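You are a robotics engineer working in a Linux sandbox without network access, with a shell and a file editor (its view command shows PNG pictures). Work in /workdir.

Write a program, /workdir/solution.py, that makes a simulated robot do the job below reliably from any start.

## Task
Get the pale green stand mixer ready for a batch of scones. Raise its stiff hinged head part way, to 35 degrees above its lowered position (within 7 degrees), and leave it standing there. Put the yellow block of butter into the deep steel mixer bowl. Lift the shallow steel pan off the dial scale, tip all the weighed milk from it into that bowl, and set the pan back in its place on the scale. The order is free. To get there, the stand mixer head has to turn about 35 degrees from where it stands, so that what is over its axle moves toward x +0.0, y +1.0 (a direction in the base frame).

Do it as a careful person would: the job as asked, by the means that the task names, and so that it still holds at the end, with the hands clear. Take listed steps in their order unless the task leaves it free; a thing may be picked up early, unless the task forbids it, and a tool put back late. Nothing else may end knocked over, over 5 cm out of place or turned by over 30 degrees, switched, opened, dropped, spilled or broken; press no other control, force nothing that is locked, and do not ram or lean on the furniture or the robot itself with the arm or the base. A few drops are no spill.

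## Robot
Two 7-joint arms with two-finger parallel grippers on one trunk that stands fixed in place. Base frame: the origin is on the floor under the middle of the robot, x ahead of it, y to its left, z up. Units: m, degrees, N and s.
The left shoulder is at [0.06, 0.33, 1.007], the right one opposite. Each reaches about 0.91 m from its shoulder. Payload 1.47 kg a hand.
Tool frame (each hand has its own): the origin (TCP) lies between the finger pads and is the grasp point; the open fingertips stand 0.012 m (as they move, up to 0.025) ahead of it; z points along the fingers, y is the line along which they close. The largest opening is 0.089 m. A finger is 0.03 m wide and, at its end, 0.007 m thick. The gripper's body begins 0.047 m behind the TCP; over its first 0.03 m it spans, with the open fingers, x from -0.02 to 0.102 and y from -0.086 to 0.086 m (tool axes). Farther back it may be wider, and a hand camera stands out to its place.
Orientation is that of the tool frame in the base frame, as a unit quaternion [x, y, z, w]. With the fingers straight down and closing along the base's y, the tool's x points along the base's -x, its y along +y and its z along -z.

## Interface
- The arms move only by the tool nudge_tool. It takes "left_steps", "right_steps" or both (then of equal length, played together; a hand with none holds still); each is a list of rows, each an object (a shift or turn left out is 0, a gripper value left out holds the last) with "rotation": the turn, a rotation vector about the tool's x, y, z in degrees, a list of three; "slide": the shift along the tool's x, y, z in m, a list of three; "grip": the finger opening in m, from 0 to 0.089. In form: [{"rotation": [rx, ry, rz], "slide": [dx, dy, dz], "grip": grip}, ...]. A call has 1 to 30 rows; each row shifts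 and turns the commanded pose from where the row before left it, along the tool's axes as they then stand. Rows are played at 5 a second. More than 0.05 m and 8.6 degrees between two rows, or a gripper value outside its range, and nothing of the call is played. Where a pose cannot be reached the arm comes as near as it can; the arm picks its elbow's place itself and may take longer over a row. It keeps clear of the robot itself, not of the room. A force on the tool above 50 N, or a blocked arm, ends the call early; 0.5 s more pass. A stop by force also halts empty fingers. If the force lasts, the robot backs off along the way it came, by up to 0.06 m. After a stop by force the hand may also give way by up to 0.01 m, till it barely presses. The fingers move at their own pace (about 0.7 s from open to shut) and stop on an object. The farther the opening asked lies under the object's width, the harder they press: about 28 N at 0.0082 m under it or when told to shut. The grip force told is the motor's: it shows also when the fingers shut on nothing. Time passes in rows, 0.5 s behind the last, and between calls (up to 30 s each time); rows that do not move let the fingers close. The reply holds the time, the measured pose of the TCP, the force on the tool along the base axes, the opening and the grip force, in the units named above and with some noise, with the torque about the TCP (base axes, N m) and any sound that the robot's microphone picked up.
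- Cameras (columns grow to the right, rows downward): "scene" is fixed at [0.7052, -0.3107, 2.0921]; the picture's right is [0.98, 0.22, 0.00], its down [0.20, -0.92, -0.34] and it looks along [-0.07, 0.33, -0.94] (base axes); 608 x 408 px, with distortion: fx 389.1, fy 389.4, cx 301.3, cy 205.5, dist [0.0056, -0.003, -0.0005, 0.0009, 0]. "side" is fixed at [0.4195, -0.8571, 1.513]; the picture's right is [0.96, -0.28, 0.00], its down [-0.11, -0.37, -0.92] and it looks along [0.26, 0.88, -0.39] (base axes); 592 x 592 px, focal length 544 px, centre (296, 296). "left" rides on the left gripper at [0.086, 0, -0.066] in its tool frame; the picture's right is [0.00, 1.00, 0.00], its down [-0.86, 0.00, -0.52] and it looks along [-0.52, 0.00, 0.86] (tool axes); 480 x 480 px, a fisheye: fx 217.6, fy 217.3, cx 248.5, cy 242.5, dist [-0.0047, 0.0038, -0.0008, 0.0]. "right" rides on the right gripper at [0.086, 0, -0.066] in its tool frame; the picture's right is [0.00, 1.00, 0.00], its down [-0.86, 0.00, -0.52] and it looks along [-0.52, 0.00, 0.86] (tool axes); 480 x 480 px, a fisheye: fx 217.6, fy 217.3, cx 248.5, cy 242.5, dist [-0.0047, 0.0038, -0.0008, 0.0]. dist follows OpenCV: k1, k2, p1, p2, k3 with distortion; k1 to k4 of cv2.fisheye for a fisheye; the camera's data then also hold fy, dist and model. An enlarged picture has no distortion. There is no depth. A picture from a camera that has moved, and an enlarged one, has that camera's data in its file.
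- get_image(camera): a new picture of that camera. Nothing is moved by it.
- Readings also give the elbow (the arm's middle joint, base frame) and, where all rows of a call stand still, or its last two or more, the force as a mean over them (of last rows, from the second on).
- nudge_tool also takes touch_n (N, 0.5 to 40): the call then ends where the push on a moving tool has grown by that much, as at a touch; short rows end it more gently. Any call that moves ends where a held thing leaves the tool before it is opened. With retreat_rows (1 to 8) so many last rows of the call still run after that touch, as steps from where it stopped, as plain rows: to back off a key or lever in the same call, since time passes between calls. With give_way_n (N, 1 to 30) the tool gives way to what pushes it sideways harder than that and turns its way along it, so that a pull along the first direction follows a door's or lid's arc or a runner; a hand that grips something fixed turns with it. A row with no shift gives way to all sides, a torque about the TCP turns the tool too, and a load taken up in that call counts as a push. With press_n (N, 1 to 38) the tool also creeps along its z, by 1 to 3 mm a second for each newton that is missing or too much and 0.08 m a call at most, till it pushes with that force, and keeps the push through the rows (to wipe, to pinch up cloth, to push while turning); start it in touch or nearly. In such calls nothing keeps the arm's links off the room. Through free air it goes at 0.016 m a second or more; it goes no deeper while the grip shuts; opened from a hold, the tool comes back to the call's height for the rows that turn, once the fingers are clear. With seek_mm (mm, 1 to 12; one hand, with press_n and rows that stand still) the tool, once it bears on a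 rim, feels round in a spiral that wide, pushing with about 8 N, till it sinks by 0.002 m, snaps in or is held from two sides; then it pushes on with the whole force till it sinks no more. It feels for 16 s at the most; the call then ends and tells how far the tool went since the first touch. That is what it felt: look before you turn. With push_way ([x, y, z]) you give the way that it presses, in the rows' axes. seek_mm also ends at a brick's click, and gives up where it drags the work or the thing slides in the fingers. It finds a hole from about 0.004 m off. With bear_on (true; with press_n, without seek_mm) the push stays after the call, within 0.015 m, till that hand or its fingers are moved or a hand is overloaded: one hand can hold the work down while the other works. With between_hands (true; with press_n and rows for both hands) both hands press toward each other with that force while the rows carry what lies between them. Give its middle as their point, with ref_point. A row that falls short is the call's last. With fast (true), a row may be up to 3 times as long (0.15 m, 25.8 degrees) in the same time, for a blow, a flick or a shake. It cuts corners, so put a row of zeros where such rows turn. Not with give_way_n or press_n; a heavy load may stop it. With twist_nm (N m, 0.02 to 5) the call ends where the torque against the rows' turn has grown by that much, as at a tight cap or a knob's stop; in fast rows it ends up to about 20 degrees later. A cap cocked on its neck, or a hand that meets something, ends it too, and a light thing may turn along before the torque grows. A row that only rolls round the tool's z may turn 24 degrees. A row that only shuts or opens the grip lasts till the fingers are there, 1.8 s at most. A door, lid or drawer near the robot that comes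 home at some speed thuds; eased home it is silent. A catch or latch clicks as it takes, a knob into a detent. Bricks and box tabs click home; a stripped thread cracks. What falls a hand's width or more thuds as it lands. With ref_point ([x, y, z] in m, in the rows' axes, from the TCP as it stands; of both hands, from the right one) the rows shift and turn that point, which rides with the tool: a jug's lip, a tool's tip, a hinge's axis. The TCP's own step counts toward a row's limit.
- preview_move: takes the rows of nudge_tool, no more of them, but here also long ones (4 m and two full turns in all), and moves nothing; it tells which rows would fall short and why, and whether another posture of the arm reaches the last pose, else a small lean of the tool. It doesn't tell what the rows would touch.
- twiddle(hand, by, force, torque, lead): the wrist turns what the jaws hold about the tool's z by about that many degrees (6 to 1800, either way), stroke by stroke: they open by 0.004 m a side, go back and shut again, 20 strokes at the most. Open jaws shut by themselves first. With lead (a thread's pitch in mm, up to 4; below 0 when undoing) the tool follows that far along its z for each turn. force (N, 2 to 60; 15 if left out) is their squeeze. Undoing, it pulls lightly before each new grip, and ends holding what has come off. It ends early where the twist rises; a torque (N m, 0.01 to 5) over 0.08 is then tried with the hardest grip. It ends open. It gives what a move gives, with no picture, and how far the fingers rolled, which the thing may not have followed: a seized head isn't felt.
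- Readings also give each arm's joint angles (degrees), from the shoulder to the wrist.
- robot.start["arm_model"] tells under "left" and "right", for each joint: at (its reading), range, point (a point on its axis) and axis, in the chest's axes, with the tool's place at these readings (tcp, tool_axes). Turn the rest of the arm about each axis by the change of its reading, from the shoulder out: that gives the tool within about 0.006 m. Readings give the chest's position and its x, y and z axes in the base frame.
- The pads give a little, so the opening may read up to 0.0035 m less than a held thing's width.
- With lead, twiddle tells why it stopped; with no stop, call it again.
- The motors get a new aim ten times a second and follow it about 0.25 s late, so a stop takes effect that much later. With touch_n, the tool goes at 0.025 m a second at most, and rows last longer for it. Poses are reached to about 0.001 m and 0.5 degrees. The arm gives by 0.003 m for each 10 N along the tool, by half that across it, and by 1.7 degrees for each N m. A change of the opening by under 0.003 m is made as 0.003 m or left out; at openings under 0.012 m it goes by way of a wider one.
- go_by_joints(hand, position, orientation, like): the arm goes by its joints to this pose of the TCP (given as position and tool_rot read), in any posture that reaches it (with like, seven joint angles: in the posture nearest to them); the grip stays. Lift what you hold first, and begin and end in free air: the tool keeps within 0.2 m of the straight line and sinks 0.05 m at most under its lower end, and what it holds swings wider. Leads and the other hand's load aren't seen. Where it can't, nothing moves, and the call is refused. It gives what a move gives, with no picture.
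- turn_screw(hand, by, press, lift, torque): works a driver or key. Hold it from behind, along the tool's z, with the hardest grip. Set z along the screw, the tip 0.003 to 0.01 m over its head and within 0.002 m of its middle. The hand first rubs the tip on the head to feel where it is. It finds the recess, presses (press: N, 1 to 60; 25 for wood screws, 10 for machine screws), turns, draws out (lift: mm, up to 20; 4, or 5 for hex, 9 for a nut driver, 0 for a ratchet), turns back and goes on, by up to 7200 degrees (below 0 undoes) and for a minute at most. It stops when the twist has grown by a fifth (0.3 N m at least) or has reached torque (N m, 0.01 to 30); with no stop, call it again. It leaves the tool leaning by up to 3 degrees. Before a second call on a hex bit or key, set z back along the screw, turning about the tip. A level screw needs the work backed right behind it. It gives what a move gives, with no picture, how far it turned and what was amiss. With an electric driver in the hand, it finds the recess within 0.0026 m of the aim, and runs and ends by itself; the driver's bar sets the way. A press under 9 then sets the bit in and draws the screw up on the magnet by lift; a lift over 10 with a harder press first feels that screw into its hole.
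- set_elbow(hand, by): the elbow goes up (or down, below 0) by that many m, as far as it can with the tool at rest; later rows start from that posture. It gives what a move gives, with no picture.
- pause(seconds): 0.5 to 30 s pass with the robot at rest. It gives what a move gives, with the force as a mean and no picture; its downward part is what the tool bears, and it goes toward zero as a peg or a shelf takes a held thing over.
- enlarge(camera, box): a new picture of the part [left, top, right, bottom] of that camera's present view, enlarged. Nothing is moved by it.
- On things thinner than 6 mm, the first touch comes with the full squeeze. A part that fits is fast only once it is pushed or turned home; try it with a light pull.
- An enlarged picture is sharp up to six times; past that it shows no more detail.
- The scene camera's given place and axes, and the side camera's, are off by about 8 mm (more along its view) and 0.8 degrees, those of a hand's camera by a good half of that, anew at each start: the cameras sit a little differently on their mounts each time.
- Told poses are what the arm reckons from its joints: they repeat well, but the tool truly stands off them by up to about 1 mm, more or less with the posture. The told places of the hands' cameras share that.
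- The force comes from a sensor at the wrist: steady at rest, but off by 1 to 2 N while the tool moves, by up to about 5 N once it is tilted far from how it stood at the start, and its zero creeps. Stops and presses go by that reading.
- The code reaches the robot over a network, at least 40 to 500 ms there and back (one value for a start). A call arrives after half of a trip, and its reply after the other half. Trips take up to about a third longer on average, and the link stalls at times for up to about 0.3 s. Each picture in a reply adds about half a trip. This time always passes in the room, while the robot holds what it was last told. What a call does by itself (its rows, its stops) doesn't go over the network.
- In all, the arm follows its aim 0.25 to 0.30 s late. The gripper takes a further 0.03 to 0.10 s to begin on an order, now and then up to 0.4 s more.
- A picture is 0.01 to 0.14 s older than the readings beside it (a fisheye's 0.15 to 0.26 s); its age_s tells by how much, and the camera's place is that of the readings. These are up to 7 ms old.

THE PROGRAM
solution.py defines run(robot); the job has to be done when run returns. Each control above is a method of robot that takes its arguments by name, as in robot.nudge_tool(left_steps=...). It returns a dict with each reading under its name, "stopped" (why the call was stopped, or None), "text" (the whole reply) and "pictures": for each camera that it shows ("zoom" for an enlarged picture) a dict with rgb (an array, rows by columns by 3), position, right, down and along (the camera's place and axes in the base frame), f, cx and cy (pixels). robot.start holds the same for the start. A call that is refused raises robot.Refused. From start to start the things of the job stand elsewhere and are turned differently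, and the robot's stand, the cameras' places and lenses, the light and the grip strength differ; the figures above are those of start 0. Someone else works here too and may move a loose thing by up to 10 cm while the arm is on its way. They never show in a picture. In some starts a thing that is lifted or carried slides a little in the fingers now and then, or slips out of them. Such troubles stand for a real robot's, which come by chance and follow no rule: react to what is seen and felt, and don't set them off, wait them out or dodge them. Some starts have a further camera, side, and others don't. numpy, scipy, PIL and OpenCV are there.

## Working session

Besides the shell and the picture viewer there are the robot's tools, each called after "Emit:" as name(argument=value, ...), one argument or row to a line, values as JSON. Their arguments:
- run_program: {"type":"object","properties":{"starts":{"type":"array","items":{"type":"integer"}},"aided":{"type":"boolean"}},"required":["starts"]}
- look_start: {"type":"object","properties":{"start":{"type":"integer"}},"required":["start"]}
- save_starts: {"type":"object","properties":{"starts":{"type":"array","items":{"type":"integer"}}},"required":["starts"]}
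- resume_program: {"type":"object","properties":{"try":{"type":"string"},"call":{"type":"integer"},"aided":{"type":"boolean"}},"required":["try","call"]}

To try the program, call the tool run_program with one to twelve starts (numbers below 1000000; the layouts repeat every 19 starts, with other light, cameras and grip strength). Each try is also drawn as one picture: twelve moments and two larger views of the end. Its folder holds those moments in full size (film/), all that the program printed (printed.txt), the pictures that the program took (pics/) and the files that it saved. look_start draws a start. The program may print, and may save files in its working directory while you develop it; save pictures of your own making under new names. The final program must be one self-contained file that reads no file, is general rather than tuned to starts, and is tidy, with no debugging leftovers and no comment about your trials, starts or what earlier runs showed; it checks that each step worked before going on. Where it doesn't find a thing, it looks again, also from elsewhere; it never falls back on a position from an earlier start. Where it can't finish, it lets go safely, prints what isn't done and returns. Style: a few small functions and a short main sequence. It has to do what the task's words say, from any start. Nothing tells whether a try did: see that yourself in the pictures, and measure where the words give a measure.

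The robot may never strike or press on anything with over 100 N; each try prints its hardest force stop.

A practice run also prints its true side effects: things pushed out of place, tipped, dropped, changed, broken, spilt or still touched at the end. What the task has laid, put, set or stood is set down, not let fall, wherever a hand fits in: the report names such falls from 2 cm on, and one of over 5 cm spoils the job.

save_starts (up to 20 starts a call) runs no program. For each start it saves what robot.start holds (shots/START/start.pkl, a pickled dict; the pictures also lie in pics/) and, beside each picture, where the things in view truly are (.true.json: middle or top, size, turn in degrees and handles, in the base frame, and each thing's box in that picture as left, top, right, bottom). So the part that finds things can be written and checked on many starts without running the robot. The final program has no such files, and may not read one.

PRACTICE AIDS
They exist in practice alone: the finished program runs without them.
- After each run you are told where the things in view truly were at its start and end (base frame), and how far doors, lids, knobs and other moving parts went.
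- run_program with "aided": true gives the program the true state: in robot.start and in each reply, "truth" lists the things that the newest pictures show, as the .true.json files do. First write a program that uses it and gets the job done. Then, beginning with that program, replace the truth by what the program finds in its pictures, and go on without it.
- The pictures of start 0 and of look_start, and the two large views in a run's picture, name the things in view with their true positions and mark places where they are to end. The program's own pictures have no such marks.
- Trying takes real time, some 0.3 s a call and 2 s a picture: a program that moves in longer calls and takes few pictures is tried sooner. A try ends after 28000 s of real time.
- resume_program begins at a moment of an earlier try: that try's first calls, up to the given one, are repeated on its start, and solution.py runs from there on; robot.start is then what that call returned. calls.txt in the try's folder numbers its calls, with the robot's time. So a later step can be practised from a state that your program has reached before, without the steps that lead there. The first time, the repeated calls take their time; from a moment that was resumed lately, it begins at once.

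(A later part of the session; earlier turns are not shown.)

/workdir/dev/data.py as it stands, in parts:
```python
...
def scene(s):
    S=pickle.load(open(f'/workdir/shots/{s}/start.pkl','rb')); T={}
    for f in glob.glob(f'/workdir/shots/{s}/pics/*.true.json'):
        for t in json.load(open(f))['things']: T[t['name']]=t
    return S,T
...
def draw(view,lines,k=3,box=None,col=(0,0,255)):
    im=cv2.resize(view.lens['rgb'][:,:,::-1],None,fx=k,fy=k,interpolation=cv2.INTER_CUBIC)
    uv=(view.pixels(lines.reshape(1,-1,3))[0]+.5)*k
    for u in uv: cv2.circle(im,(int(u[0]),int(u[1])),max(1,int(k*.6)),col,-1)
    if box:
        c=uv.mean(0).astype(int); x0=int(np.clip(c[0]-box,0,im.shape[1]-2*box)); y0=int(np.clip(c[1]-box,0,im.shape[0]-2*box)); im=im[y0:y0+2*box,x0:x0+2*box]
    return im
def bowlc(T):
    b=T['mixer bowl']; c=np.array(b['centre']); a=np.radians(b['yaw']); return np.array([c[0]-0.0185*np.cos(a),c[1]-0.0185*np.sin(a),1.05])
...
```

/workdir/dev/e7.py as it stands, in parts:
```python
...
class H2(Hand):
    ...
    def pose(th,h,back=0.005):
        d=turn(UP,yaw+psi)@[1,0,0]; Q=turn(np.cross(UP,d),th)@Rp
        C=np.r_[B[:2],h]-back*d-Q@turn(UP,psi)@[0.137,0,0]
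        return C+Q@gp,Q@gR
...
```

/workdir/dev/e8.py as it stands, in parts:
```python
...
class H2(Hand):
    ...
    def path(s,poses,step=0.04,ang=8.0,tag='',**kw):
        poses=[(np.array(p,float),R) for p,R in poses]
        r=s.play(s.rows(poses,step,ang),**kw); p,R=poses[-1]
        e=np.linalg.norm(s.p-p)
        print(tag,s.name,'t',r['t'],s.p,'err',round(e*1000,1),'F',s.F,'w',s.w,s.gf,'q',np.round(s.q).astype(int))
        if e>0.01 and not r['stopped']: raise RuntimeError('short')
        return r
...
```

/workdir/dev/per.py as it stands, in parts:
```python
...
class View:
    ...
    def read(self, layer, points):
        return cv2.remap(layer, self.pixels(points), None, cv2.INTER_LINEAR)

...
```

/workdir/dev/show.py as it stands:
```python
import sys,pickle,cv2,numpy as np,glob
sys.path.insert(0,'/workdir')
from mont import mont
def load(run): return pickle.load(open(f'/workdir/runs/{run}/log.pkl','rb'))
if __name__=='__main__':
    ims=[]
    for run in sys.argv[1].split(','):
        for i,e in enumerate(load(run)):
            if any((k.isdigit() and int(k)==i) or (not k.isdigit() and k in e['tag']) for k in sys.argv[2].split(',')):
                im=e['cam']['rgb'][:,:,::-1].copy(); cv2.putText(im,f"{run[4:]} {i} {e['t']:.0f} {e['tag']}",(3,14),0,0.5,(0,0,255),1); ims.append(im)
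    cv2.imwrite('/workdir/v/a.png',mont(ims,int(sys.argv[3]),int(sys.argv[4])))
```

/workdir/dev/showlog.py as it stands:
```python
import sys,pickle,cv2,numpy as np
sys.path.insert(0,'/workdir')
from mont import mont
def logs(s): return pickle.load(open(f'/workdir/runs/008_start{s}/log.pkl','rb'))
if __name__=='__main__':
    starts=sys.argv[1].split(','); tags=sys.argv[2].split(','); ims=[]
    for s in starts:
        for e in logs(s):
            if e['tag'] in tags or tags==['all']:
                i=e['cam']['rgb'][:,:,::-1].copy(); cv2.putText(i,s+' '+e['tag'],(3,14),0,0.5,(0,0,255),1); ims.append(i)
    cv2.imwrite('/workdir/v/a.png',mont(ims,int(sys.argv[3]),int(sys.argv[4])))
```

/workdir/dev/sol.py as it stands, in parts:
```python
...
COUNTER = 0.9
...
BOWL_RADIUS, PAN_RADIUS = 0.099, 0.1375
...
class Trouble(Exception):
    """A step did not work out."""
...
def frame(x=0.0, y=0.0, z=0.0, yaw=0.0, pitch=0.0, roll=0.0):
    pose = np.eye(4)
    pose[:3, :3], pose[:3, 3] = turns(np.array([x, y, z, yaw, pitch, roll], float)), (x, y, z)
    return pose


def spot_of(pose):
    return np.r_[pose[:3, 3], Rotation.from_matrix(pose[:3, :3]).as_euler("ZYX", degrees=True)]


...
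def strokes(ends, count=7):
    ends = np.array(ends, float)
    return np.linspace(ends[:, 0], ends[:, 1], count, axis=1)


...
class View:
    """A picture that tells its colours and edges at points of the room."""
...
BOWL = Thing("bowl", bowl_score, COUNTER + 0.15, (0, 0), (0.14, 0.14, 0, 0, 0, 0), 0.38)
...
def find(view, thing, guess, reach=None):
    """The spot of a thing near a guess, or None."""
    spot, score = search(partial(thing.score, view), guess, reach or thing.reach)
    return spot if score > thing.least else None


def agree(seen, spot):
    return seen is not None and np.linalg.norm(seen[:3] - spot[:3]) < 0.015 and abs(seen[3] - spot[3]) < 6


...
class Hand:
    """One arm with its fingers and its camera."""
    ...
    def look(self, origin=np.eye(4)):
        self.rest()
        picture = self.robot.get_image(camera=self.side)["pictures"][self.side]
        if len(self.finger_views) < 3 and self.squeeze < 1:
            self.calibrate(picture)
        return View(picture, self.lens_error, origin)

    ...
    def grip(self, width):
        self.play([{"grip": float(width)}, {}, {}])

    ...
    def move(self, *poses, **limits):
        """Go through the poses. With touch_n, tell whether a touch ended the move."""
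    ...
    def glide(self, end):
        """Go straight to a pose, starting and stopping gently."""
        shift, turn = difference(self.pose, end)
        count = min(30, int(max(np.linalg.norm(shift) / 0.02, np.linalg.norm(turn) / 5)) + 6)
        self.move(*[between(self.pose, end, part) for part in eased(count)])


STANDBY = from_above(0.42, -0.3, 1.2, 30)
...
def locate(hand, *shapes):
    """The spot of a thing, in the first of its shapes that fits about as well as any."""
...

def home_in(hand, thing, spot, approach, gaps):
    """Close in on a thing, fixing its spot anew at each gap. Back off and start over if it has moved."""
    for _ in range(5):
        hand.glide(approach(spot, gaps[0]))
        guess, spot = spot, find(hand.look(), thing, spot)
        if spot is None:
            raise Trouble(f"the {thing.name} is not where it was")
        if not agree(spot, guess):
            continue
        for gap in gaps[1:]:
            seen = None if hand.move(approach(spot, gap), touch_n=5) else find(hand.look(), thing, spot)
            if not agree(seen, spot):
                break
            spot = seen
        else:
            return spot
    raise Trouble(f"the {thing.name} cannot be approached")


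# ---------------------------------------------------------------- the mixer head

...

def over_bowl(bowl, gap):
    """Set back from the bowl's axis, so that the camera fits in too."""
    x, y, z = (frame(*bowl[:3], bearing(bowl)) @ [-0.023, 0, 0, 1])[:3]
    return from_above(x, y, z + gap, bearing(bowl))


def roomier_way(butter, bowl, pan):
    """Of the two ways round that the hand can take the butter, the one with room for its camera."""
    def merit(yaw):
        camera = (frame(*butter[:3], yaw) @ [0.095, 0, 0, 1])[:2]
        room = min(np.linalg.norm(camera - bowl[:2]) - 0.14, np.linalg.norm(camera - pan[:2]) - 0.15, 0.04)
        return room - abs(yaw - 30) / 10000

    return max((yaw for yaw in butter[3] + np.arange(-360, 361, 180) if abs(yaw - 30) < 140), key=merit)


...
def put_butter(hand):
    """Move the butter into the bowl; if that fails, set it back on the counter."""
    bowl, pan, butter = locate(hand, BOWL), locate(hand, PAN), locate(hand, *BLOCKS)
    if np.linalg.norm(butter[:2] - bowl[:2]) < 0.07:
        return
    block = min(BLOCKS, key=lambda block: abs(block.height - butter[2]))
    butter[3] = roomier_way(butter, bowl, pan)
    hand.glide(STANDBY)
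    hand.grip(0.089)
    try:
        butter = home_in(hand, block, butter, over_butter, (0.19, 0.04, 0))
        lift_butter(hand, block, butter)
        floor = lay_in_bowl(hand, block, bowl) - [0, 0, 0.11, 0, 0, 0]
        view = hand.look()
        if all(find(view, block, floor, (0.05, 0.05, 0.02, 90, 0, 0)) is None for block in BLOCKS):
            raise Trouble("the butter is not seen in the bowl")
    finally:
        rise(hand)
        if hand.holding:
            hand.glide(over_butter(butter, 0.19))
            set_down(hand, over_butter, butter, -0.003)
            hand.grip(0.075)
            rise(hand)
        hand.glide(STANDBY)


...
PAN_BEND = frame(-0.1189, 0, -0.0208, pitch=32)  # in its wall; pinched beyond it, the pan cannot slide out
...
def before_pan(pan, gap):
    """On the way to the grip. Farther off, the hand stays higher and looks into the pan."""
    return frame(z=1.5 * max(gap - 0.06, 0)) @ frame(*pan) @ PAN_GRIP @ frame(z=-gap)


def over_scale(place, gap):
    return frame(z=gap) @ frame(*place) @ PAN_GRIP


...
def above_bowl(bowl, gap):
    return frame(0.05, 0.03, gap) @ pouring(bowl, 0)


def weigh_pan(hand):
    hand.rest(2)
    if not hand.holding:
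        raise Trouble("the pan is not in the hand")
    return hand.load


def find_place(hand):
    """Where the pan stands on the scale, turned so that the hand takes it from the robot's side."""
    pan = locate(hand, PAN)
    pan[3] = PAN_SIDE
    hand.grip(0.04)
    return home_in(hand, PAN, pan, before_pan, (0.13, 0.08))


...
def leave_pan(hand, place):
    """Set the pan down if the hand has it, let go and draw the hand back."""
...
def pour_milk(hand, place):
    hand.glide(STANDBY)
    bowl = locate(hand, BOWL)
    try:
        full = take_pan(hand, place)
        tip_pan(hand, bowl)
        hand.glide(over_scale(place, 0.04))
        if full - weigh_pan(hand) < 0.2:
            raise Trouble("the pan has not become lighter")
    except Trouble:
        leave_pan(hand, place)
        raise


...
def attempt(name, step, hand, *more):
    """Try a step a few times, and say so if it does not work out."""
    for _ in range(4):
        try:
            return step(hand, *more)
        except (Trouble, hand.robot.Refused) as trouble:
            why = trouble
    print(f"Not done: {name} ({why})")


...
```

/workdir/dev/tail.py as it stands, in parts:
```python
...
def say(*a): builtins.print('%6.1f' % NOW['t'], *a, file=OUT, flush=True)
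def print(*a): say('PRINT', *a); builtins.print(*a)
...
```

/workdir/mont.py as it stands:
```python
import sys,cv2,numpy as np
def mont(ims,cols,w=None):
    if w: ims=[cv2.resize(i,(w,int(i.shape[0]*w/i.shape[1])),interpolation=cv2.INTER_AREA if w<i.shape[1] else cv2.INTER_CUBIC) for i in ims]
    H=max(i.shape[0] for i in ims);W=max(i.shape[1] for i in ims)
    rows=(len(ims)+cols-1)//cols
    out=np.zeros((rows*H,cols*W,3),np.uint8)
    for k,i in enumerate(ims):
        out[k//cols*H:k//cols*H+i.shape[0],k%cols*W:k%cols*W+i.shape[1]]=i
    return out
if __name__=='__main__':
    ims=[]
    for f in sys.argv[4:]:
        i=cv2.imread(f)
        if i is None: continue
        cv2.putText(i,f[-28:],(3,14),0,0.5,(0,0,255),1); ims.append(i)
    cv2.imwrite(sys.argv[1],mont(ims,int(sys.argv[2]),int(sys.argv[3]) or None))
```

```bash
cd /workdir; python3 - <<'P'
import sys; sys.path.insert(0,'dev')
from data import *
from mont import mont
ims=[]
for s in (18,11,8,7):
    S,T=scene(s); v=View(S['pictures']['scene'])
    print(s,{k:(T[k]['centre'],T[k].get('size'),T[k].get('yaw')) for k in ('stand mixer','dial scale','mixer bowl','butter') if k in T})
    L=np.concatenate([strokes([[(x,-.6,.9),(x,.2,.9)]],41)[0] for x in (.3,.4,.5)]+[strokes([[(.3,y,.9),(1,y,.9)]],36)[0] for y in (-.5,-.4)])
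    ims.append(draw(v,L,k=2))
cv2.imwrite('v/a.png',mont(ims,2,950))
P
grep -c "SEE.*lay_in_bowl" runs/032_*/out.txt runs/026*/out.txt | tr '\n' ' '
```

```text
18 {'stand mixer': ([0.545, 0.32, 1.013], [0.254, 0.35, 0.224], 0.0), 'mixer bowl': ([0.501, -0.005, 0.975], [0.237, 0.2, 0.15], 85.0), 'butter': ([0.519, -0.215, 0.918], [0.1, 0.055, 0.036], 149.0)}
11 {'mixer bowl': ([0.538, 0.063, 0.975], [0.237, 0.2, 0.15], -91.0), 'butter': ([0.356, -0.104, 0.918], [0.1, 0.055, 0.036], -78.0)}
8 {'stand mixer': ([0.545, 0.27, 1.013], [0.254, 0.35, 0.224], 0.0), 'mixer bowl': ([0.524, -0.136, 0.975], [0.237, 0.2, 0.15], 87.0), 'butter': ([0.718, -0.283, 0.918], [0.1, 0.055, 0.036], -101.0)}
7 {'stand mixer': ([0.545, 0.37, 1.013], [0.254, 0.35, 0.224], 0.0), 'mixer bowl': ([0.534, -0.013, 0.975], [0.237, 0.2, 0.15], 8.0), 'butter': ([0.445, -0.27, 0.918], [0.1, 0.055, 0.036], 70.0)}
runs/032_start100/out.txt:2 runs/032_start101/out.txt:3 runs/032_start102/out.txt:2 runs/032_start103/out.txt:3 runs/032_start104/out.txt:3 runs/032_start105/out.txt:2 runs/032_start106/out.txt:2 runs/032_start107/out.txt:3 runs/032_start108/out.txt:2 runs/032_start109/out.txt:2 runs/032_start110/out.txt:2 runs/032_start111/out.txt:2 runs/026_start1/out.txt:2 runs/026_start11/out.txt:2 runs/026_start28/out.txt:6 runs/026_start31/out.txt:2 runs/026_start32/out.txt:2 runs/026_start46/out.txt:2 runs/026_start76/out.txt:2 runs/026_start9/out.txt:3 
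```

View /workdir/v/a.png

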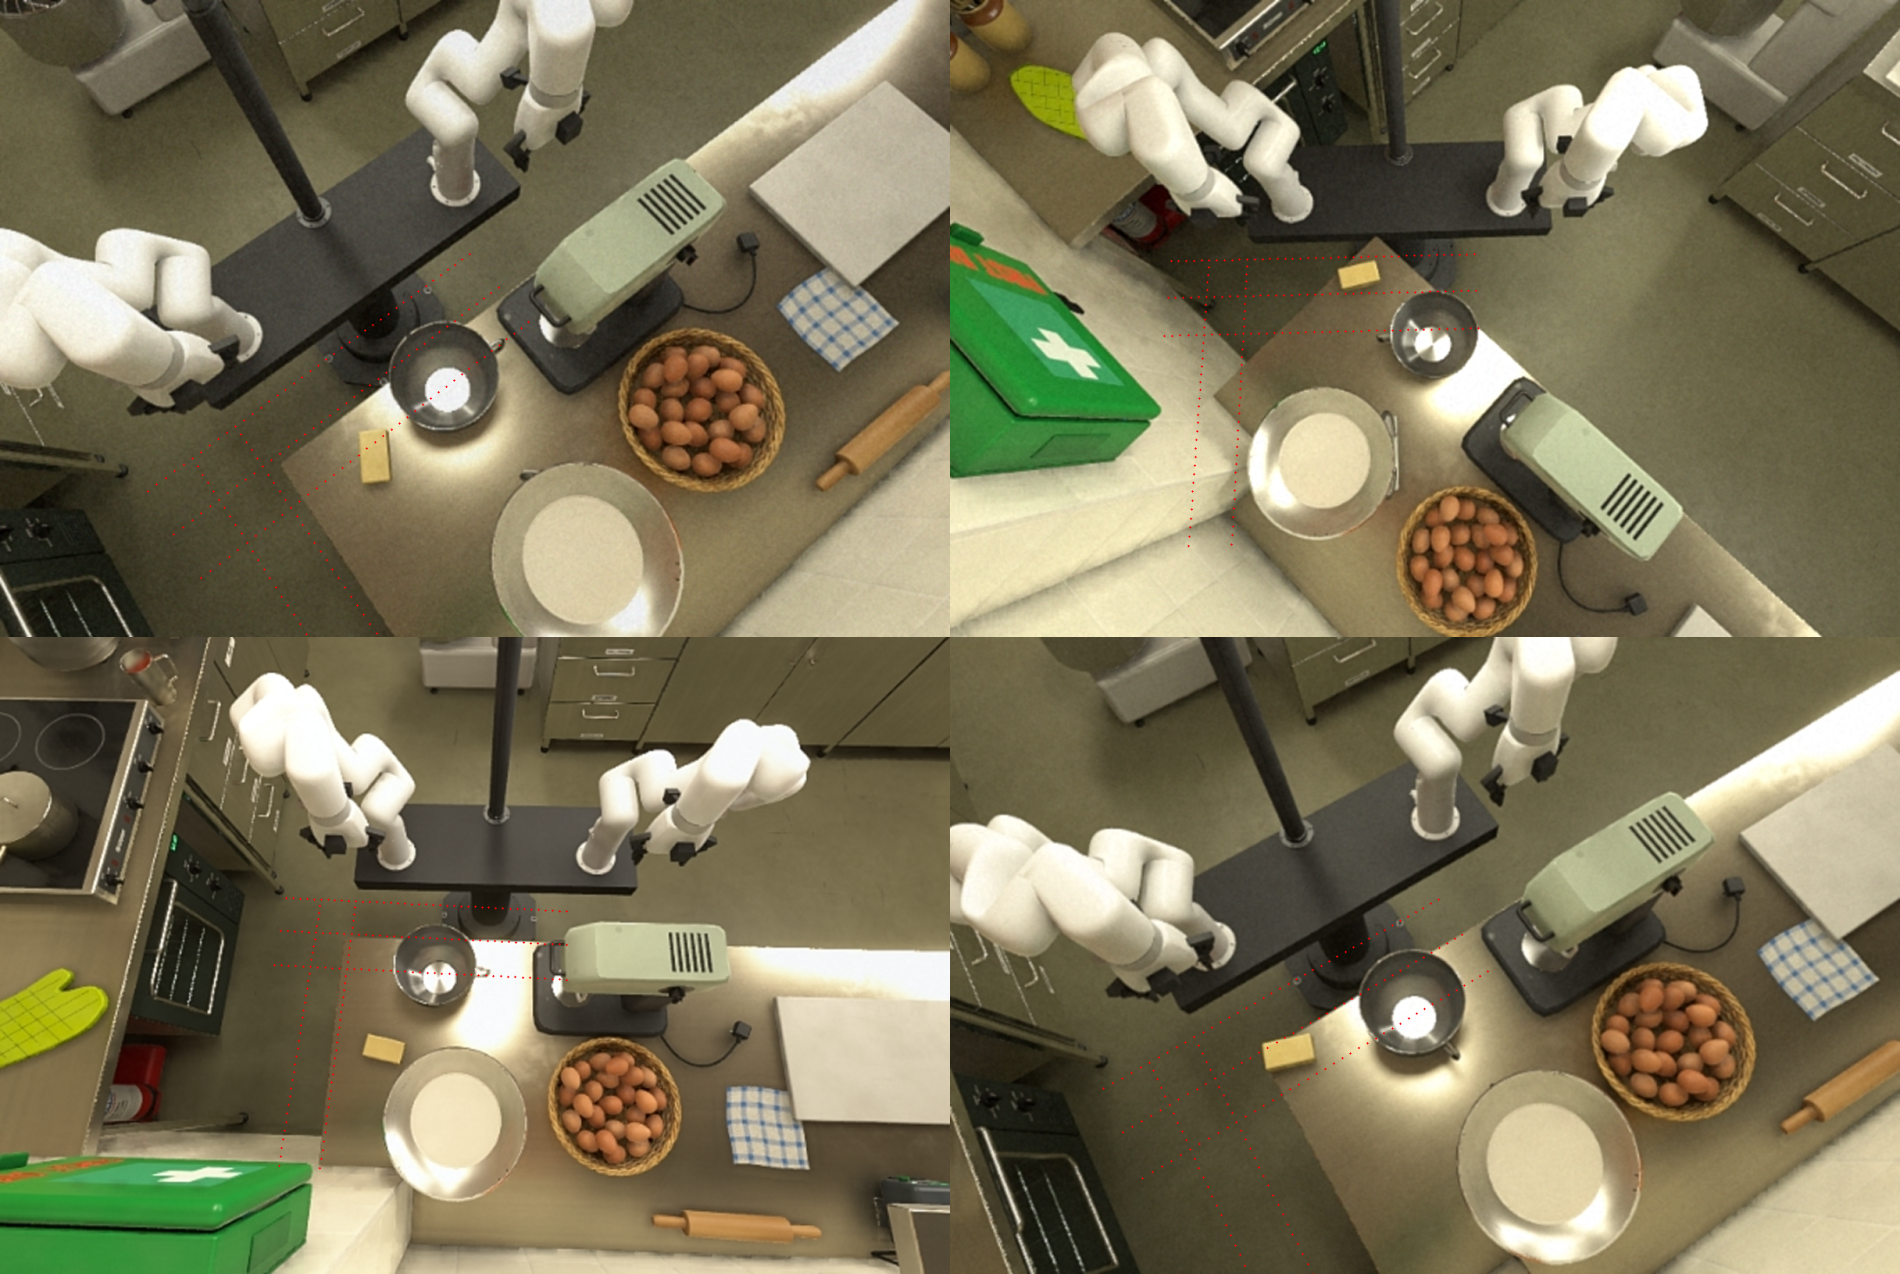

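```bash
cd /workdir; python3 - <<'P'
s=open('dev/sol.py').read()
a=s.index('def home_in('); b=s.index('# ---------------------------------------------------------------- the mixer head')
s=s[:a]+'''def home_in(hand, thing, spot, approach, gaps):
    """Close in on a thing, fixing its spot anew at each gap. Back off if it has moved or the hand meets something."""
    for _ in range(3):
        hand.glide(approach(spot, gaps[0]))
        guess, spot = spot, find(hand.look(), thing, spot)
        if spot is None:
            raise Trouble(f"the {thing.name} is not where it was")
        if agree(spot, guess):
            break
    for gap in gaps[1:]:
        seen = None if hand.move(approach(spot, gap), touch_n=5) else find(hand.look(), thing, spot)
        if not agree(seen, spot):
            hand.glide(approach(spot, gaps[0]))
            raise Trouble(f"the {thing.name} has moved, or something is in the way")
        spot = seen
    return spot


'''+s[b:]
s=s.replace('''def over_bowl(bowl, gap):''','''def behind_butter(butter, gap):
    """The fingertips low beside the block's left face, with the hand leaning back over the block."""
    return frame(*butter[:2], COUNTER + 0.042, butter[3] - 90) @ frame(-0.05, pitch=35, roll=180) @ frame(z=-gap)


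def over_bowl(bowl, gap):''')
s=s.replace('''def roomier_way(''','''def make_room(hand, block, butter, neighbour, radius):
    """Where the open hand would meet a round neighbour, draw the butter away from it. Tell the butter's spot."""
    along, aside = (np.linalg.inv(frame(*butter)) @ [*neighbour[:3], 1])[:2]
    if np.hypot(along, max(abs(aside) - 0.086, 0)) > radius + 0.015:
        return butter
    hand.grip(0.04)
    butter = home_in(hand, block, butter + [0, 0, 0, 180 * (aside < 0), 0, 0], behind_butter, (0.2,))
    drawn = spot_of(frame(*butter) @ frame(y=-0.06))
    hand.move(behind_butter(butter, 0), behind_butter(drawn, 0), touch_n=8)
    hand.glide(frame(z=0.04) @ hand.pose @ frame(z=-0.16))
    hand.glide(STANDBY)
    return drawn


def roomier_way(''')
s=s.replace('''    butter[3] = roomier_way(butter, bowl, pan)
    hand.glide(STANDBY)
    hand.grip(0.089)
    try:
''','''    hand.glide(STANDBY)
    try:
        butter = make_room(hand, block, butter, pan, PAN_RADIUS)
        butter = make_room(hand, block, butter, bowl, BOWL_RADIUS)
        butter[3] = roomier_way(butter, bowl, pan)
        hand.grip(0.089)
''')
s=s.replace('''    for _ in range(4):
        try:
            return step''','''    for _ in range(6):
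        try:
            return step''')
s=s.replace("weigh_pan(hand) < 0.2","weigh_pan(hand) < 0.4")
open('dev/sol.py','w').write(s)
P
cat > dev/x10.py <<'E'
def run(robot):
    robot.start = dict(robot.start, pictures=robot.get_image(camera="right")["pictures"])
    right = Hand(robot, "right")
    attempt("putting the butter into the bowl", put_butter, right)
E
cat dev/sol.py dev/x10.py dev/tail.py > solution.py; awk 'length>120' dev/sol.py
python3 - <<'P'
import sys; sys.path.insert(0,'dev')
from data import *
seen={}
for d in glob.glob('shots/*'):
    s=int(os.path.basename(d))
    if s%19 in seen: continue
    S,T=scene(s); seen[s%19]=1; bu=np.r_[T['butter']['centre'],T['butter']['yaw']]; o=[]
    for n in bowlc(T),T['scale pan']['centre']:
        al,a=(np.linalg.inv(frame(*bu))@[*n,1])[:2]; o.append(np.hypot(al,max(abs(a)-.086,0)))
    print(s%19,'%.3f %.3f'%tuple(o),T['scale pan']['yaw'],end=' | ')
P
```

```text
3 0.244 0.299 -180.0 | 18 0.134 0.326 -180.0 | 7 0.263 0.466 -180.0 | 12 0.259 0.353 -180.0 | 16 0.133 0.400 -180.0 | 1 0.272 0.285 -180.0 | 4 0.276 0.285 -180.0 | 14 0.245 0.465 -180.0 | 8 0.157 0.223 -180.0 | 5 0.191 0.443 -180.0 | 17 0.150 0.423 -180.0 | 0 0.300 0.279 -180.0 | 6 0.221 0.244 -180.0 | 2 0.232 0.330 -180.0 | 9 0.259 0.361 -180.0 | 10 0.172 0.381 -180.0 | 11 0.194 0.367 135.0 | 13 0.211 0.488 -180.0 | 15 0.211 0.414 -180.0 | 
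```

Emit:
resume_program(
  try="033_start113",
  call=51,
  aided=true,
)

```text
start 113: the program ran to its end; ended at 276 s after 68 calls; force stops 0; side effects: none; picture: runs/037_start113/film.png
truly, at the start (base frame, m): stand mixer head middle [0.544, 0.33, 1.186], turned to -0.0 degrees (shut 0.0, open 50.0); butter middle [0.519, -0.215, 0.918], turned 149.0 degrees; mixer bowl middle [0.501, -0.005, 0.975], turned 85.0 degrees; scale pan middle [0.872, -0.038, 1.147], turned -180.0 degrees; stand mixer speed dial middle [0.617, 0.405, 1.189], turned to 0.0 degrees (shut 0.0, open 120.0); stand mixer beater middle [0.545, 0.25, 1.032], turned to 0.0 degrees (shut 0.0, open 180.0); stand mixer middle [0.545, 0.32, 1.013], turned 0.0 degrees
truly, at the end (base frame, m): stand mixer head middle [0.543, 0.384, 1.248], turned to 34.8 degrees (shut 0.0, open 50.0); butter middle [0.495, -0.023, 0.937], turned -145.0 degrees; mixer bowl middle [0.504, 0.002, 0.975], turned 87.0 degrees; scale pan middle [0.872, -0.038, 1.147], turned -180.0 degrees; stand mixer beater middle [0.544, 0.229, 1.167], turned to 0.0 degrees (shut 0.0, open 180.0); stand mixer speed dial middle [0.616, 0.446, 1.208], turned to 0.0 degrees (shut 0.0, open 120.0); stand mixer middle [0.545, 0.32, 1.013], turned 0.0 degrees
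truly, parts that move: stand mixer head turns from 0 (shut) to 50 (open) degrees: -0 at the start, -0 to 34.8 on the way, 34.8 at the end; stand mixer speed dial turns from 0 (shut) to 120 (open) degrees: 0 at the start, 0 to 0 on the way, 0 at the end; stand mixer beater turns from 0 (shut) to 180 (open) degrees: 0 at the start, 0 to 0 on the way, 0 at the end; dial scale cradle slides from -2 (shut) to 16 (open) mm: 0.4 at the start, 0.4 to 0.4 on the way, 0.4 at the end
```

```bash
cd /workdir; cut -c1-210 runs/037_start113/out.txt | grep -v pinch_softly | head -60; python3 dev/show.py 037_start113 0,1,2,3,4,5,6,7,8,9,10,11,12,13,14,15,16,17 6 320
```

```text
 122.4 FIT calibrate [  2.602 -10.064 -26.407] score 0.35 0
 122.4 SEE scan<locate<put_butter bowl [ 0.503 -0.031  1.05   0.     0.     0.   ] err [ 3.3 -6.9  0.   0. ] score 0.63
 122.4 SEE scan<locate<put_butter pan [ 0.873 -0.043  1.168  0.     0.     0.   ] err [ 0.8 -5.2  0.   0. ] score 0.65
 122.4 SEE scan<locate<put_butter butter [  0.483  -0.18    0.918 -28.021   0.      0.   ] err [-3.4 -7.8  0.  -1. ] score 0.57
 122.4 SEE scan<locate<put_butter butter [  0.485  -0.18    0.927 -28.405   0.      0.   ] err [-0.8 -8.1  9.5 -1.4] score 0.50
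 122.4 SEE scan<locate<put_butter butter [  0.504  -0.185   0.95  -29.765   0.      0.   ] err [ 17.5 -12.8  32.   -2.8] score 0.46
 127.9    put_butter 6  at [0.4198, -0.3, 1.1993] F [-0.6, 0.5, -0.3] w 0.0888 0.0 q [20, -17, -11, 96, -4, 102, -22]   
 129.7    make_room<put_butter 3 0.04 at [0.4198, -0.3, 1.1992] F [-0.5, 0.5, -0.4] w 0.04 0.1 q [20, -17, -11, 96, -4, 102, -22]   
 136.5    home_in<make_room<put_butter 30  at [0.4483, -0.2435, 1.1163] F [-0.3, 0.5, -0.2] w 0.04 0.0 q [3, -26, -6, 125, 30, 73, 92]   
 138.9    home_in<make_room<put_butter 8  at [0.452, -0.2373, 1.1061] F [-0.5, 0.6, -0.1] w 0.04 0.1 q [0, -29, -2, 130, 33, 66, 106]   
 140.2 FIT calibrate [-5.538 -2.988 -0.141] score 0.86 0
 140.2 SEE find<home_in<make_room<put_butter butter [  0.487  -0.171   0.918 -26.699   0.      0.   ] err [1.  1.4 0.  0.3] score 0.65
 152.4   ** butter world [ 0.486 -0.172  0.918] -> [ 0.464 -0.214  0.918] yaw 153.0 tilt 1 tcp [ 0.483 -0.179  0.943]
 152.4   ** mixer bowl world [ 0.502 -0.006  0.975] -> [0.504 0.002 0.975] yaw 87.0 tilt 0 tcp [ 0.483 -0.179  0.943]
 152.4    make_room<put_butter 7  at [0.4833, -0.1788, 0.9428] F [-0.5, 2.8, 3.4] w 0.04 0.2 q [6, -13, 5, 143, 50, 38, 91]   
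 156.2    make_room<put_butter 15  at [0.441, -0.261, 1.113] F [-0.5, 0.9, -0.3] w 0.04 0.0 q [-3, -31, -4, 130, 33, 70, 102]   
 163.0    make_room<put_butter 30  at [0.4217, -0.2964, 1.1907] F [-0.4, 0.6, 0.2] w 0.04 0.0 q [16, -15, -11, 95, 2, 103, -9]   
 165.4    make_room<put_butter 8  at [0.4204, -0.3003, 1.1997] F [-0.7, 0.6, -0.4] w 0.04 0.1 q [18, -17, -10, 96, -3, 101, -22]   
 167.2    put_butter 3 0.089 at [0.4204, -0.3004, 1.1996] F [-0.6, 0.6, -0.3] w 0.0888 0.1 q [18, -17, -10, 96, -3, 101, -22]   
 171.5    home_in<put_butter 17  at [0.4507, -0.2198, 1.1169] F [-0.2, 0.4, -0.2] w 0.0888 0.1 q [14, -13, 2, 106, 0, 87, 42]   
 172.7 FIT calibrate [-5.54  -2.991 -0.137] score 1.39 0
 172.7 SEE find<home_in<put_butter butter [  0.463  -0.215   0.918 -28.052   0.      0.   ] err [ 0.5  0.9  0.  -1.1] score 0.70
 180.3    home_in<put_butter 4  at [0.4543, -0.2099, 0.967] F [-0.8, 0.7, -0.1] w 0.0888 0.0 q [14, -11, 3, 128, 1, 63, 44]   
 181.6 SEE find<home_in<put_butter butter [  0.465  -0.216   0.918 -26.287   0.      0.   ] err [ 1.7 -0.3  0.   0.7] score 0.65
 184.6    home_in<put_butter 1  at [0.456, -0.2122, 0.9268] F [-0.9, 0.4, -0.2] w 0.0888 0.0 q [14, -8, 3, 133, 1, 55, 43]   
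 185.8 SEE find<home_in<put_butter butter [  0.465  -0.216   0.918 -26.871   0.      0.   ] err [ 2.2 -0.5  0.   0.1] score 0.61
 198.4    rise<lift_butter<put_butter 14  at [0.4555, -0.2117, 1.1086] F [-0.8, 0.4, -0.3] w 0.0497 0.0 q [17, -12, 0, 106, 0, 86, 43] stopped in row 10 (right hand): the held thing left the tool; the commanded
 198.4 TROUBLE rise<lift_butter<put_butter stopped in row 10 (right hand): the held thing left the tool; the commanded pose is now the measured one
 202.0    rise<put_butter 14  at [0.4552, -0.212, 1.15] F [-0.5, 0.4, -0.1] w 0.0497 0.1 q [16, -10, 0, 98, 0, 93, 43]   
 206.2    put_butter 17  at [0.4198, -0.2996, 1.2001] F [-0.4, 0.6, -0.3] w 0.0497 0.0 q [18, -18, -10, 96, -3, 101, -22]   
 206.2 SEE scan<locate<put_butter bowl [ 0.506 -0.024  1.05   0.     0.     0.   ] err [ 3.3 -7.   0.   0. ] score 0.63
 206.2 SEE scan<locate<put_butter pan [ 0.873 -0.043  1.168  0.     0.     0.   ] err [ 0.8 -5.3  0.   0. ] score 0.65
 206.2 SEE scan<locate<put_butter butter [  0.455  -0.223   0.918 -25.036   0.      0.   ] err [-3.  -8.2  0.  -2. ] score 0.65
 206.2 SEE scan<locate<put_butter butter [  0.457  -0.223   0.927 -24.031   0.      0.   ] err [-1.  -7.6  9.5 -1. ] score 0.59
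 206.2 SEE scan<locate<put_butter butter [  0.476  -0.225   0.95  -26.556   0.      0.   ] err [ 18.  -10.5  32.   -3.6] score 0.50
 210.9    put_butter 6  at [0.4197, -0.2998, 1.2001] F [-0.8, 0.8, -0.1] w 0.0497 0.0 q [19, -17, -10, 95, -3, 102, -22]   
 212.7    put_butter 3 0.089 at [0.4198, -0.2999, 1.2001] F [-0.6, 0.6, -0.6] w 0.0888 0.1 q [19, -17, -10, 95, -3, 102, -22]   
 216.9    home_in<put_butter 17  at [0.4463, -0.2187, 1.1173] F [-0.8, 0.5, -0.3] w 0.0888 0.1 q [14, -14, 2, 107, 0, 87, 40]   
 218.2 SEE find<home_in<put_butter butter [  0.459  -0.215   0.918 -23.435   0.      0.   ] err [ 1.4  0.1  0.  -0.4] score 0.59
 225.7    home_in<put_butter 4  at [0.4501, -0.2113, 0.9661] F [-0.7, 0.5, -0.4] w 0.0888 0.1 q [14, -11, 2, 129, 1, 62, 40]   
 226.9 SEE find<home_in<put_butter butter [  0.46   -0.215   0.918 -23.319   0.      0.   ] err [ 2.4 -0.2  0.  -0.3] score 0.64
 229.9    home_in<put_butter 1  at [0.4511, -0.2105, 0.927] F [-1.0, 0.8, -0.3] w 0.0888 0.0 q [14, -9, 2, 134, 1, 55, 39]   
 231.2 SEE find<home_in<put_butter butter [  0.46   -0.215   0.918 -23.376   0.      0.   ] err [ 2.1  0.   0.  -0.4] score 0.62
 244.1    rise<lift_butter<put_butter 14  at [0.4513, -0.2105, 1.1494] F [-0.8, 0.3, -2.5] w 0.052 5.9 q [13, -11, 3, 99, 1, 93, 40]   
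 245.4 SEE find<lift_butter<put_butter butter [  0.459  -0.213   1.138 -23.376   0.131  -0.496] err [ 0.5  0.6 -2.4 -0.4] score 0.64
 250.2    home_in<lay_in_bowl<put_butter 17  at [0.4863, -0.0364, 1.1606] F [-0.5, 0.5, -2.8] w 0.052 5.7 q [24, 12, 13, 70, -3, 98, 2]   
 251.5 SEE find<home_in<lay_in_bowl<put_butter bowl [ 0.503 -0.017  1.05   0.     0.     0.   ] err [ 0.3 -0.9  0.   0. ] score 0.51
 255.5    home_in<lay_in_bowl<put_butter 2  at [0.4853, -0.0306, 1.0951] F [-0.4, 0.3, -2.6] w 0.052 5.4 q [23, 9, 13, 85, -2, 86, 1]   
 256.8 SEE find<home_in<lay_in_bowl<put_butter bowl [ 0.503 -0.017  1.05   0.     0.     0.   ] err [ 0.3 -0.3  0.   0. ] score 0.55
 264.2   ** butter in hand [0.008 0.    0.009] -> [ 0.012 -0.     0.012] yaw -145.0 tilt 13 tcp [ 0.485 -0.031  0.955]
 264.2    set_down<lay_in_bowl<put_butter 7  at [0.4846, -0.0307, 0.9553] F [-0.5, 0.4, -2.6] w 0.052 6.1 q [23, 10, 13, 107, -3, 63, 2] stopped in row 7 (right hand): the force on the tool changed by as much a
 265.8    lay_in_bowl<put_butter 3 0.066 at [0.4847, -0.0307, 0.9554] F [-0.7, 0.4, -0.4] w 0.066 0.1 q [23, 10, 13, 107, -3, 63, 2]   
 269.4    rise<lay_in_bowl<put_butter 14  at [0.4853, -0.0302, 1.1497] F [-0.7, 0.3, -0.3] w 0.066 0.0 q [24, 12, 14, 72, -3, 96, 2]   
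 270.7 SEE find<put_butter butter [ 0.496 -0.022  0.938 35.021  0.     0.   ] err [1.1 0.9 1.2 0. ] score 0.78
 276.1    put_butter 20  at [0.4208, -0.3005, 1.1999] F [-0.9, 0.6, -0.5] w 0.066 0.1 q [9, -17, -3, 95, -1, 102, -25]   
```

View /workdir/v/a.png

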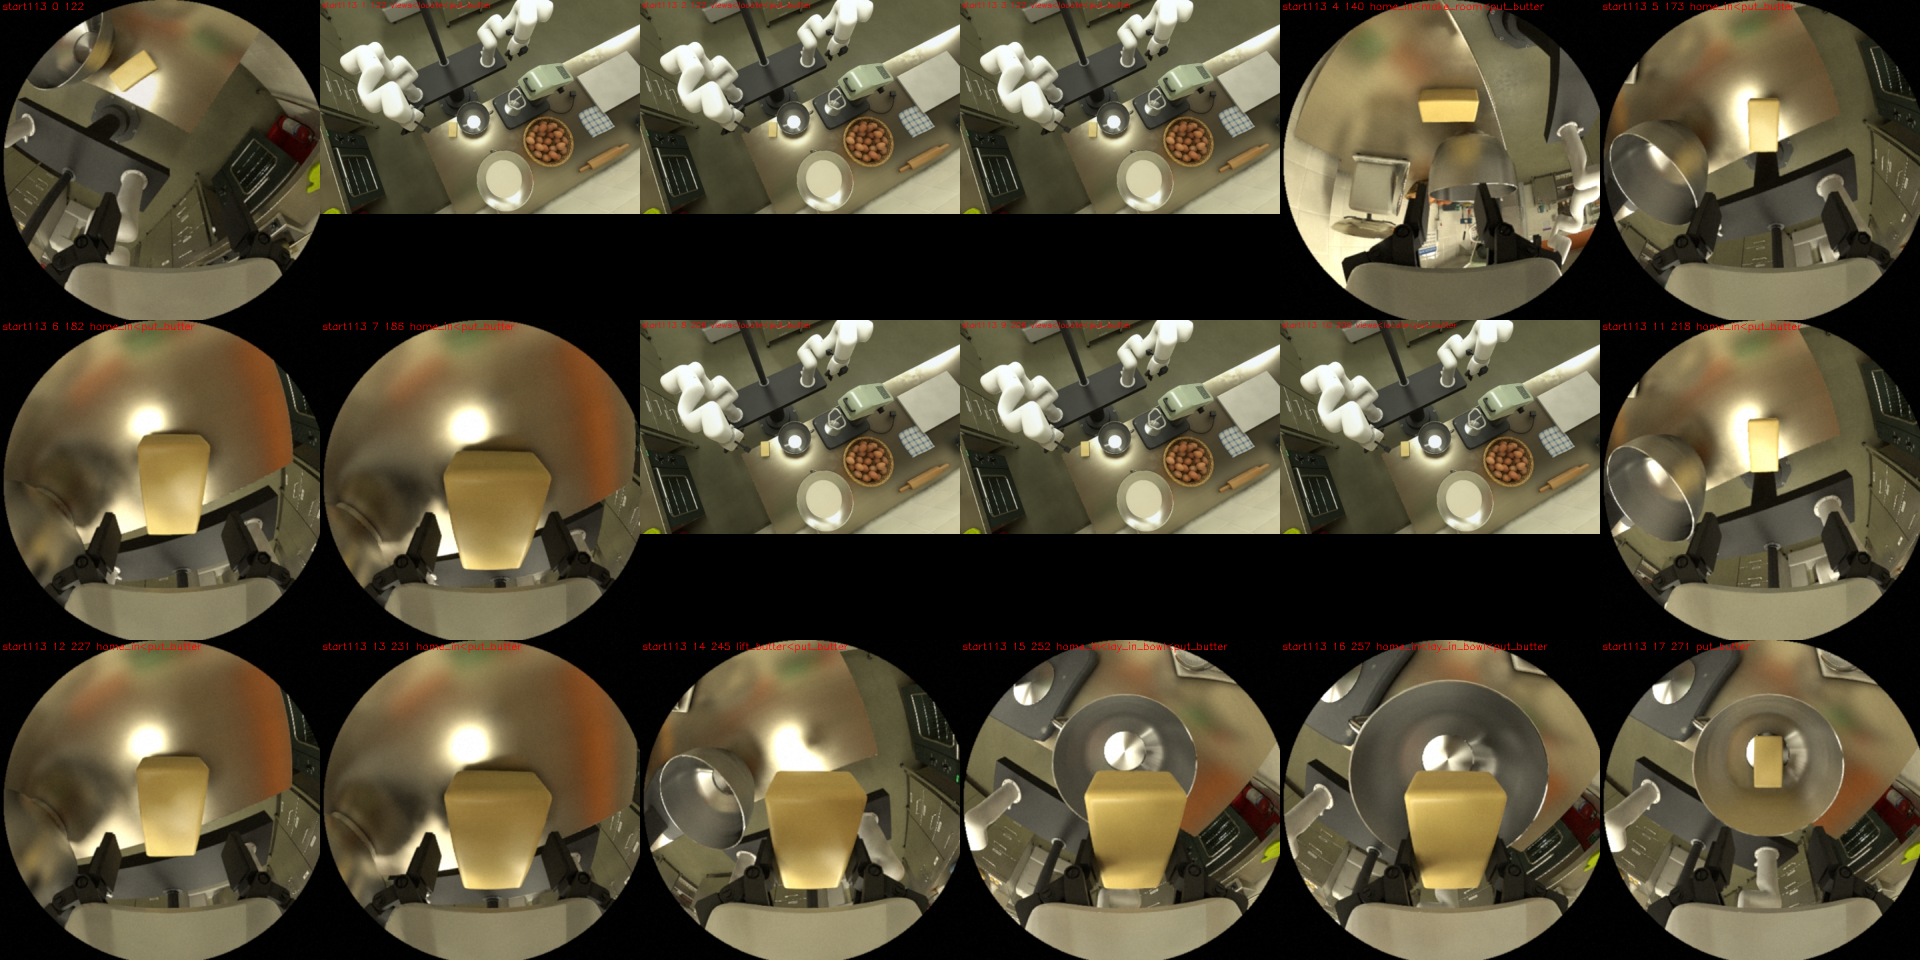

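```bash
cd /workdir; sed -i 's/frame(-0.05, pitch=35, roll=180)/frame(-0.047, pitch=35, roll=180)/' dev/sol.py; cat > dev/x11.py <<'E'
def run(robot):
    global PAN_GRIP
    hand = Hand(robot, "right")
    place = find_place(hand)
    bowl = locate(hand, BOWL)
    def inhand():
        hand.look(); t = NOW['truth']['scale pan']
        return (np.array(t['centre']) - hand.pose[:3, 3]) @ hand.pose[:3, :3] * 1e3, t['tilt'], hand.width * 1e3
    for side, s in ((25.7, .011), (19, .011), (13, .005), (13, .017), (25.7, .006), (25.7, .016)):
        PAN_GRIP = PAN_BEND @ frame(x=s, yaw=90, roll=90)
        t = NOW['truth']['scale pan']; here = np.r_[t['centre'][:2], 1.168, (t['yaw'] + side + 360) % 360 - 180, 0, 0]; place[3] = side
        hand.glide(before_pan(here, 0.06)); 
        if hand.move(before_pan(here, 0), touch_n=3): say('EXP touched')
        for width in (0.025, 0.018, 0.013, 0): hand.grip(width)
        say('EXP', side, s, 'take w %.1f' % (hand.width * 1e3), NOW['r']['right_contact_force'])
        hand.glide(frame(z=0.04) @ hand.pose); a = inhand(); say('EXP   lift', a[0].round(0), '%d %.1f' % a[1:])
        for j in range(2):
            hand.glide(above_bowl(bowl, .13) if j % 2 == 0 else over_scale(place, .04))
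            b = inhand()
            if np.linalg.norm(b[0] - a[0]) > 2.5: say('EXP   SLIDE', j, b[0].round(0), '%d %.1f' % b[1:]); a = b
            if not hand.holding: return
        leave_pan(hand, place); hand.look()
        say('EXP needle', NOW['truth'].get('dial scale needle', {}).get('now'))
E
cat dev/sol.py dev/x11.py dev/tail.py > solution.py
```

```text
(no output)
```

Emit:
run_program(
  starts=[1,115,123],
  aided=true,
)

```text
start 1: the program ran to its end; ended at 258 s after 141 calls; force stops 0; side effects: none; picture: runs/038_start1/film.png
truly, at the start (base frame, m): stand mixer head middle [0.544, 0.28, 1.186], turned to -0.0 degrees (shut 0.0, open 50.0); butter middle [0.717, -0.385, 0.918], turned -159.0 degrees; mixer bowl middle [0.505, -0.087, 0.975], turned 179.0 degrees; scale pan middle [0.872, -0.088, 1.147], turned -180.0 degrees; stand mixer speed dial middle [0.617, 0.355, 1.189], turned to 0.0 degrees (shut 0.0, open 120.0); stand mixer beater middle [0.545, 0.2, 1.032], turned to 0.0 degrees (shut 0.0, open 180.0); stand mixer middle [0.545, 0.27, 1.013], turned 0.0 degrees
truly, at the end (base frame, m): stand mixer head middle [0.544, 0.28, 1.186], turned to -0.0 degrees (shut 0.0, open 50.0); butter middle [0.717, -0.385, 0.918], turned -159.0 degrees; mixer bowl middle [0.505, -0.087, 0.975], turned 179.0 degrees; scale pan middle [0.87, -0.088, 1.147], turned 180.0 degrees; dial scale cradle middle [0.872, -0.088, 1.12], slid to 0.0004 (shut -0.002, open 0.016); dial scale needle middle [0.791, -0.008, 1.007], turned to 8.9 degrees (shut -60.0, open 380.0); dial scale middle [0.851, -0.067, 0.998], turned -135.0 degrees; stand mixer speed dial middle [0.617, 0.355, 1.189], turned to 0.0 degrees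 (shut 0.0, open 120.0); stand mixer beater middle [0.545, 0.2, 1.032], turned to 0.0 degrees (shut 0.0, open 180.0); stand mixer middle [0.545, 0.27, 1.013], turned 0.0 degrees; egg middle [0.78, 0.174, 0.995], turned 139.0 degrees; egg middle [0.816, 0.17, 0.965], turned -173.0 degrees; egg middle [0.763, 0.202, 0.966], turned -166.0 degrees; egg middle [0.841, 0.203, 0.988], turned -17.0 degrees; blue plasters box middle [0.966, -0.31, 1.548], turned -90.0 degrees; egg middle [0.876, 0.179, 0.965], turned -143.0 degrees
truly, parts that move: stand mixer head turns from 0 (shut) to 50 (open) degrees: -0 at the start, -0 to -0 on the way, -0 at the end; stand mixer speed dial turns from 0 (shut) to 120 (open) degrees: 0 at the start, 0 to 0 on the way, 0 at the end; stand mixer beater turns from 0 (shut) to 180 (open) degrees: 0 at the start, 0 to 0 on the way, 0 at the end; dial scale cradle slides from -2 (shut) to 16 (open) mm: 0.4 at the start, -0.7 to 1.4 on the way, 0.4 at the end; dial scale needle turns from -60 (shut) to 380 (open) degrees: 9 at the start, -16 to 34.5 on the way, 8.9 at the end

start 115: the program ran to its end; ended at 258 s after 141 calls; force stops 0; side effects: none; picture: runs/038_start115/film.png
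truly, at the start (base frame, m): stand mixer head middle [0.544, 0.28, 1.186], turned to -0.0 degrees (shut 0.0, open 50.0); butter middle [0.717, -0.385, 0.918], turned -159.0 degrees; mixer bowl middle [0.505, -0.087, 0.975], turned 179.0 degrees; scale pan middle [0.872, -0.088, 1.147], turned -180.0 degrees; stand mixer speed dial middle [0.617, 0.355, 1.189], turned to 0.0 degrees (shut 0.0, open 120.0); stand mixer beater middle [0.545, 0.2, 1.032], turned to 0.0 degrees (shut 0.0, open 180.0); stand mixer middle [0.545, 0.27, 1.013], turned 0.0 degrees
truly, at the end (base frame, m): stand mixer head middle [0.544, 0.28, 1.186], turned to -0.0 degrees (shut 0.0, open 50.0); butter middle [0.717, -0.385, 0.918], turned -159.0 degrees; mixer bowl middle [0.505, -0.087, 0.975], turned 179.0 degrees; scale pan middle [0.871, -0.089, 1.147], turned 180.0 degrees; dial scale cradle middle [0.872, -0.088, 1.12], slid to 0.0004 (shut -0.002, open 0.016); dial scale needle middle [0.79, -0.008, 1.007], turned to 8.9 degrees (shut -60.0, open 380.0); dial scale middle [0.851, -0.067, 0.998], turned -135.0 degrees; stand mixer speed dial middle [0.617, 0.355, 1.189], turned to 0.0 degrees (shut 0.0, open 120.0); stand mixer beater middle [0.545, 0.2, 1.032], turned to 0.0 degrees (shut 0.0, open 180.0); stand mixer middle [0.545, 0.27, 1.013], turned 0.0 degrees; egg middle [0.78, 0.174, 0.995], turned 139.0 degrees; egg middle [0.816, 0.17, 0.965], turned -173.0 degrees; egg middle [0.763, 0.202, 0.966], turned -166.0 degrees; egg middle [0.841, 0.203, 0.988], turned -17.0 degrees; blue plasters box middle [0.966, -0.31, 1.548], turned -90.0 degrees; egg middle [0.876, 0.179, 0.965], turned -143.0 degrees
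truly, parts that move: stand mixer head turns from 0 (shut) to 50 (open) degrees: -0 at the start, -0 to -0 on the way, -0 at the end; stand mixer speed dial turns from 0 (shut) to 120 (open) degrees: 0 at the start, 0 to 0 on the way, 0 at the end; stand mixer beater turns from 0 (shut) to 180 (open) degrees: 0 at the start, 0 to 0 on the way, 0 at the end; dial scale cradle slides from -2 (shut) to 16 (open) mm: 0.4 at the start, -0.7 to 1.7 on the way, 0.4 at the end; dial scale needle turns from -60 (shut) to 380 (open) degrees: 9 at the start, -16 to 39.7 on the way, 8.9 at the end

start 123: the program ran to its end; ended at 273 s after 146 calls; force stops 0; side effects: none; picture: runs/038_start123/film.png
truly, at the start (base frame, m): stand mixer head middle [0.544, 0.33, 1.186], turned to -0.0 degrees (shut 0.0, open 50.0); butter middle [0.571, -0.317, 0.918], turned 83.0 degrees; mixer bowl middle [0.539, -0.064, 0.975], turned -46.0 degrees; scale pan middle [0.872, -0.038, 1.147], turned -180.0 degrees; stand mixer speed dial middle [0.617, 0.405, 1.189], turned to 0.0 degrees (shut 0.0, open 120.0); stand mixer beater middle [0.545, 0.25, 1.032], turned to 0.0 degrees (shut 0.0, open 180.0); stand mixer middle [0.545, 0.32, 1.013], turned 0.0 degrees
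truly, at the end (base frame, m): stand mixer head middle [0.544, 0.33, 1.186], turned to -0.0 degrees (shut 0.0, open 50.0); butter middle [0.571, -0.317, 0.918], turned 83.0 degrees; mixer bowl middle [0.539, -0.064, 0.975], turned -46.0 degrees; scale pan middle [0.867, -0.039, 1.147], turned -180.0 degrees; dial scale cradle middle [0.872, -0.038, 1.12], slid to 0.0004 (shut -0.002, open 0.016); dial scale needle middle [0.791, 0.042, 1.007], turned to 8.9 degrees (shut -60.0, open 380.0); dial scale middle [0.851, -0.017, 0.998], turned -135.0 degrees; stand mixer speed dial middle [0.617, 0.405, 1.189], turned to 0.0 degrees (shut 0.0, open 120.0); stand mixer beater middle [0.545, 0.25, 1.032], turned to 0.0 degrees (shut 0.0, open 180.0); stand mixer middle [0.545, 0.32, 1.013], turned 0.0 degrees; egg middle [0.78, 0.224, 0.995], turned 139.0 degrees; egg middle [0.816, 0.22, 0.965], turned -173.0 degrees; egg middle [0.763, 0.252, 0.966], turned -166.0 degrees; egg middle [0.841, 0.253, 0.988], turned -17.0 degrees
truly, parts that move: stand mixer head turns from 0 (shut) to 50 (open) degrees: -0 at the start, -0 to -0 on the way, -0 at the end; stand mixer speed dial turns from 0 (shut) to 120 (open) degrees: 0 at the start, 0 to 0 on the way, 0 at the end; stand mixer beater turns from 0 (shut) to 180 (open) degrees: 0 at the start, 0 to 0 on the way, 0 at the end; dial scale cradle slides from -2 (shut) to 16 (open) mm: 0.4 at the start, -0.7 to 1.5 on the way, 0.4 at the end; dial scale needle turns from -60 (shut) to 380 (open) degrees: 9 at the start, -16 to 36.7 on the way, 8.9 at the end
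```

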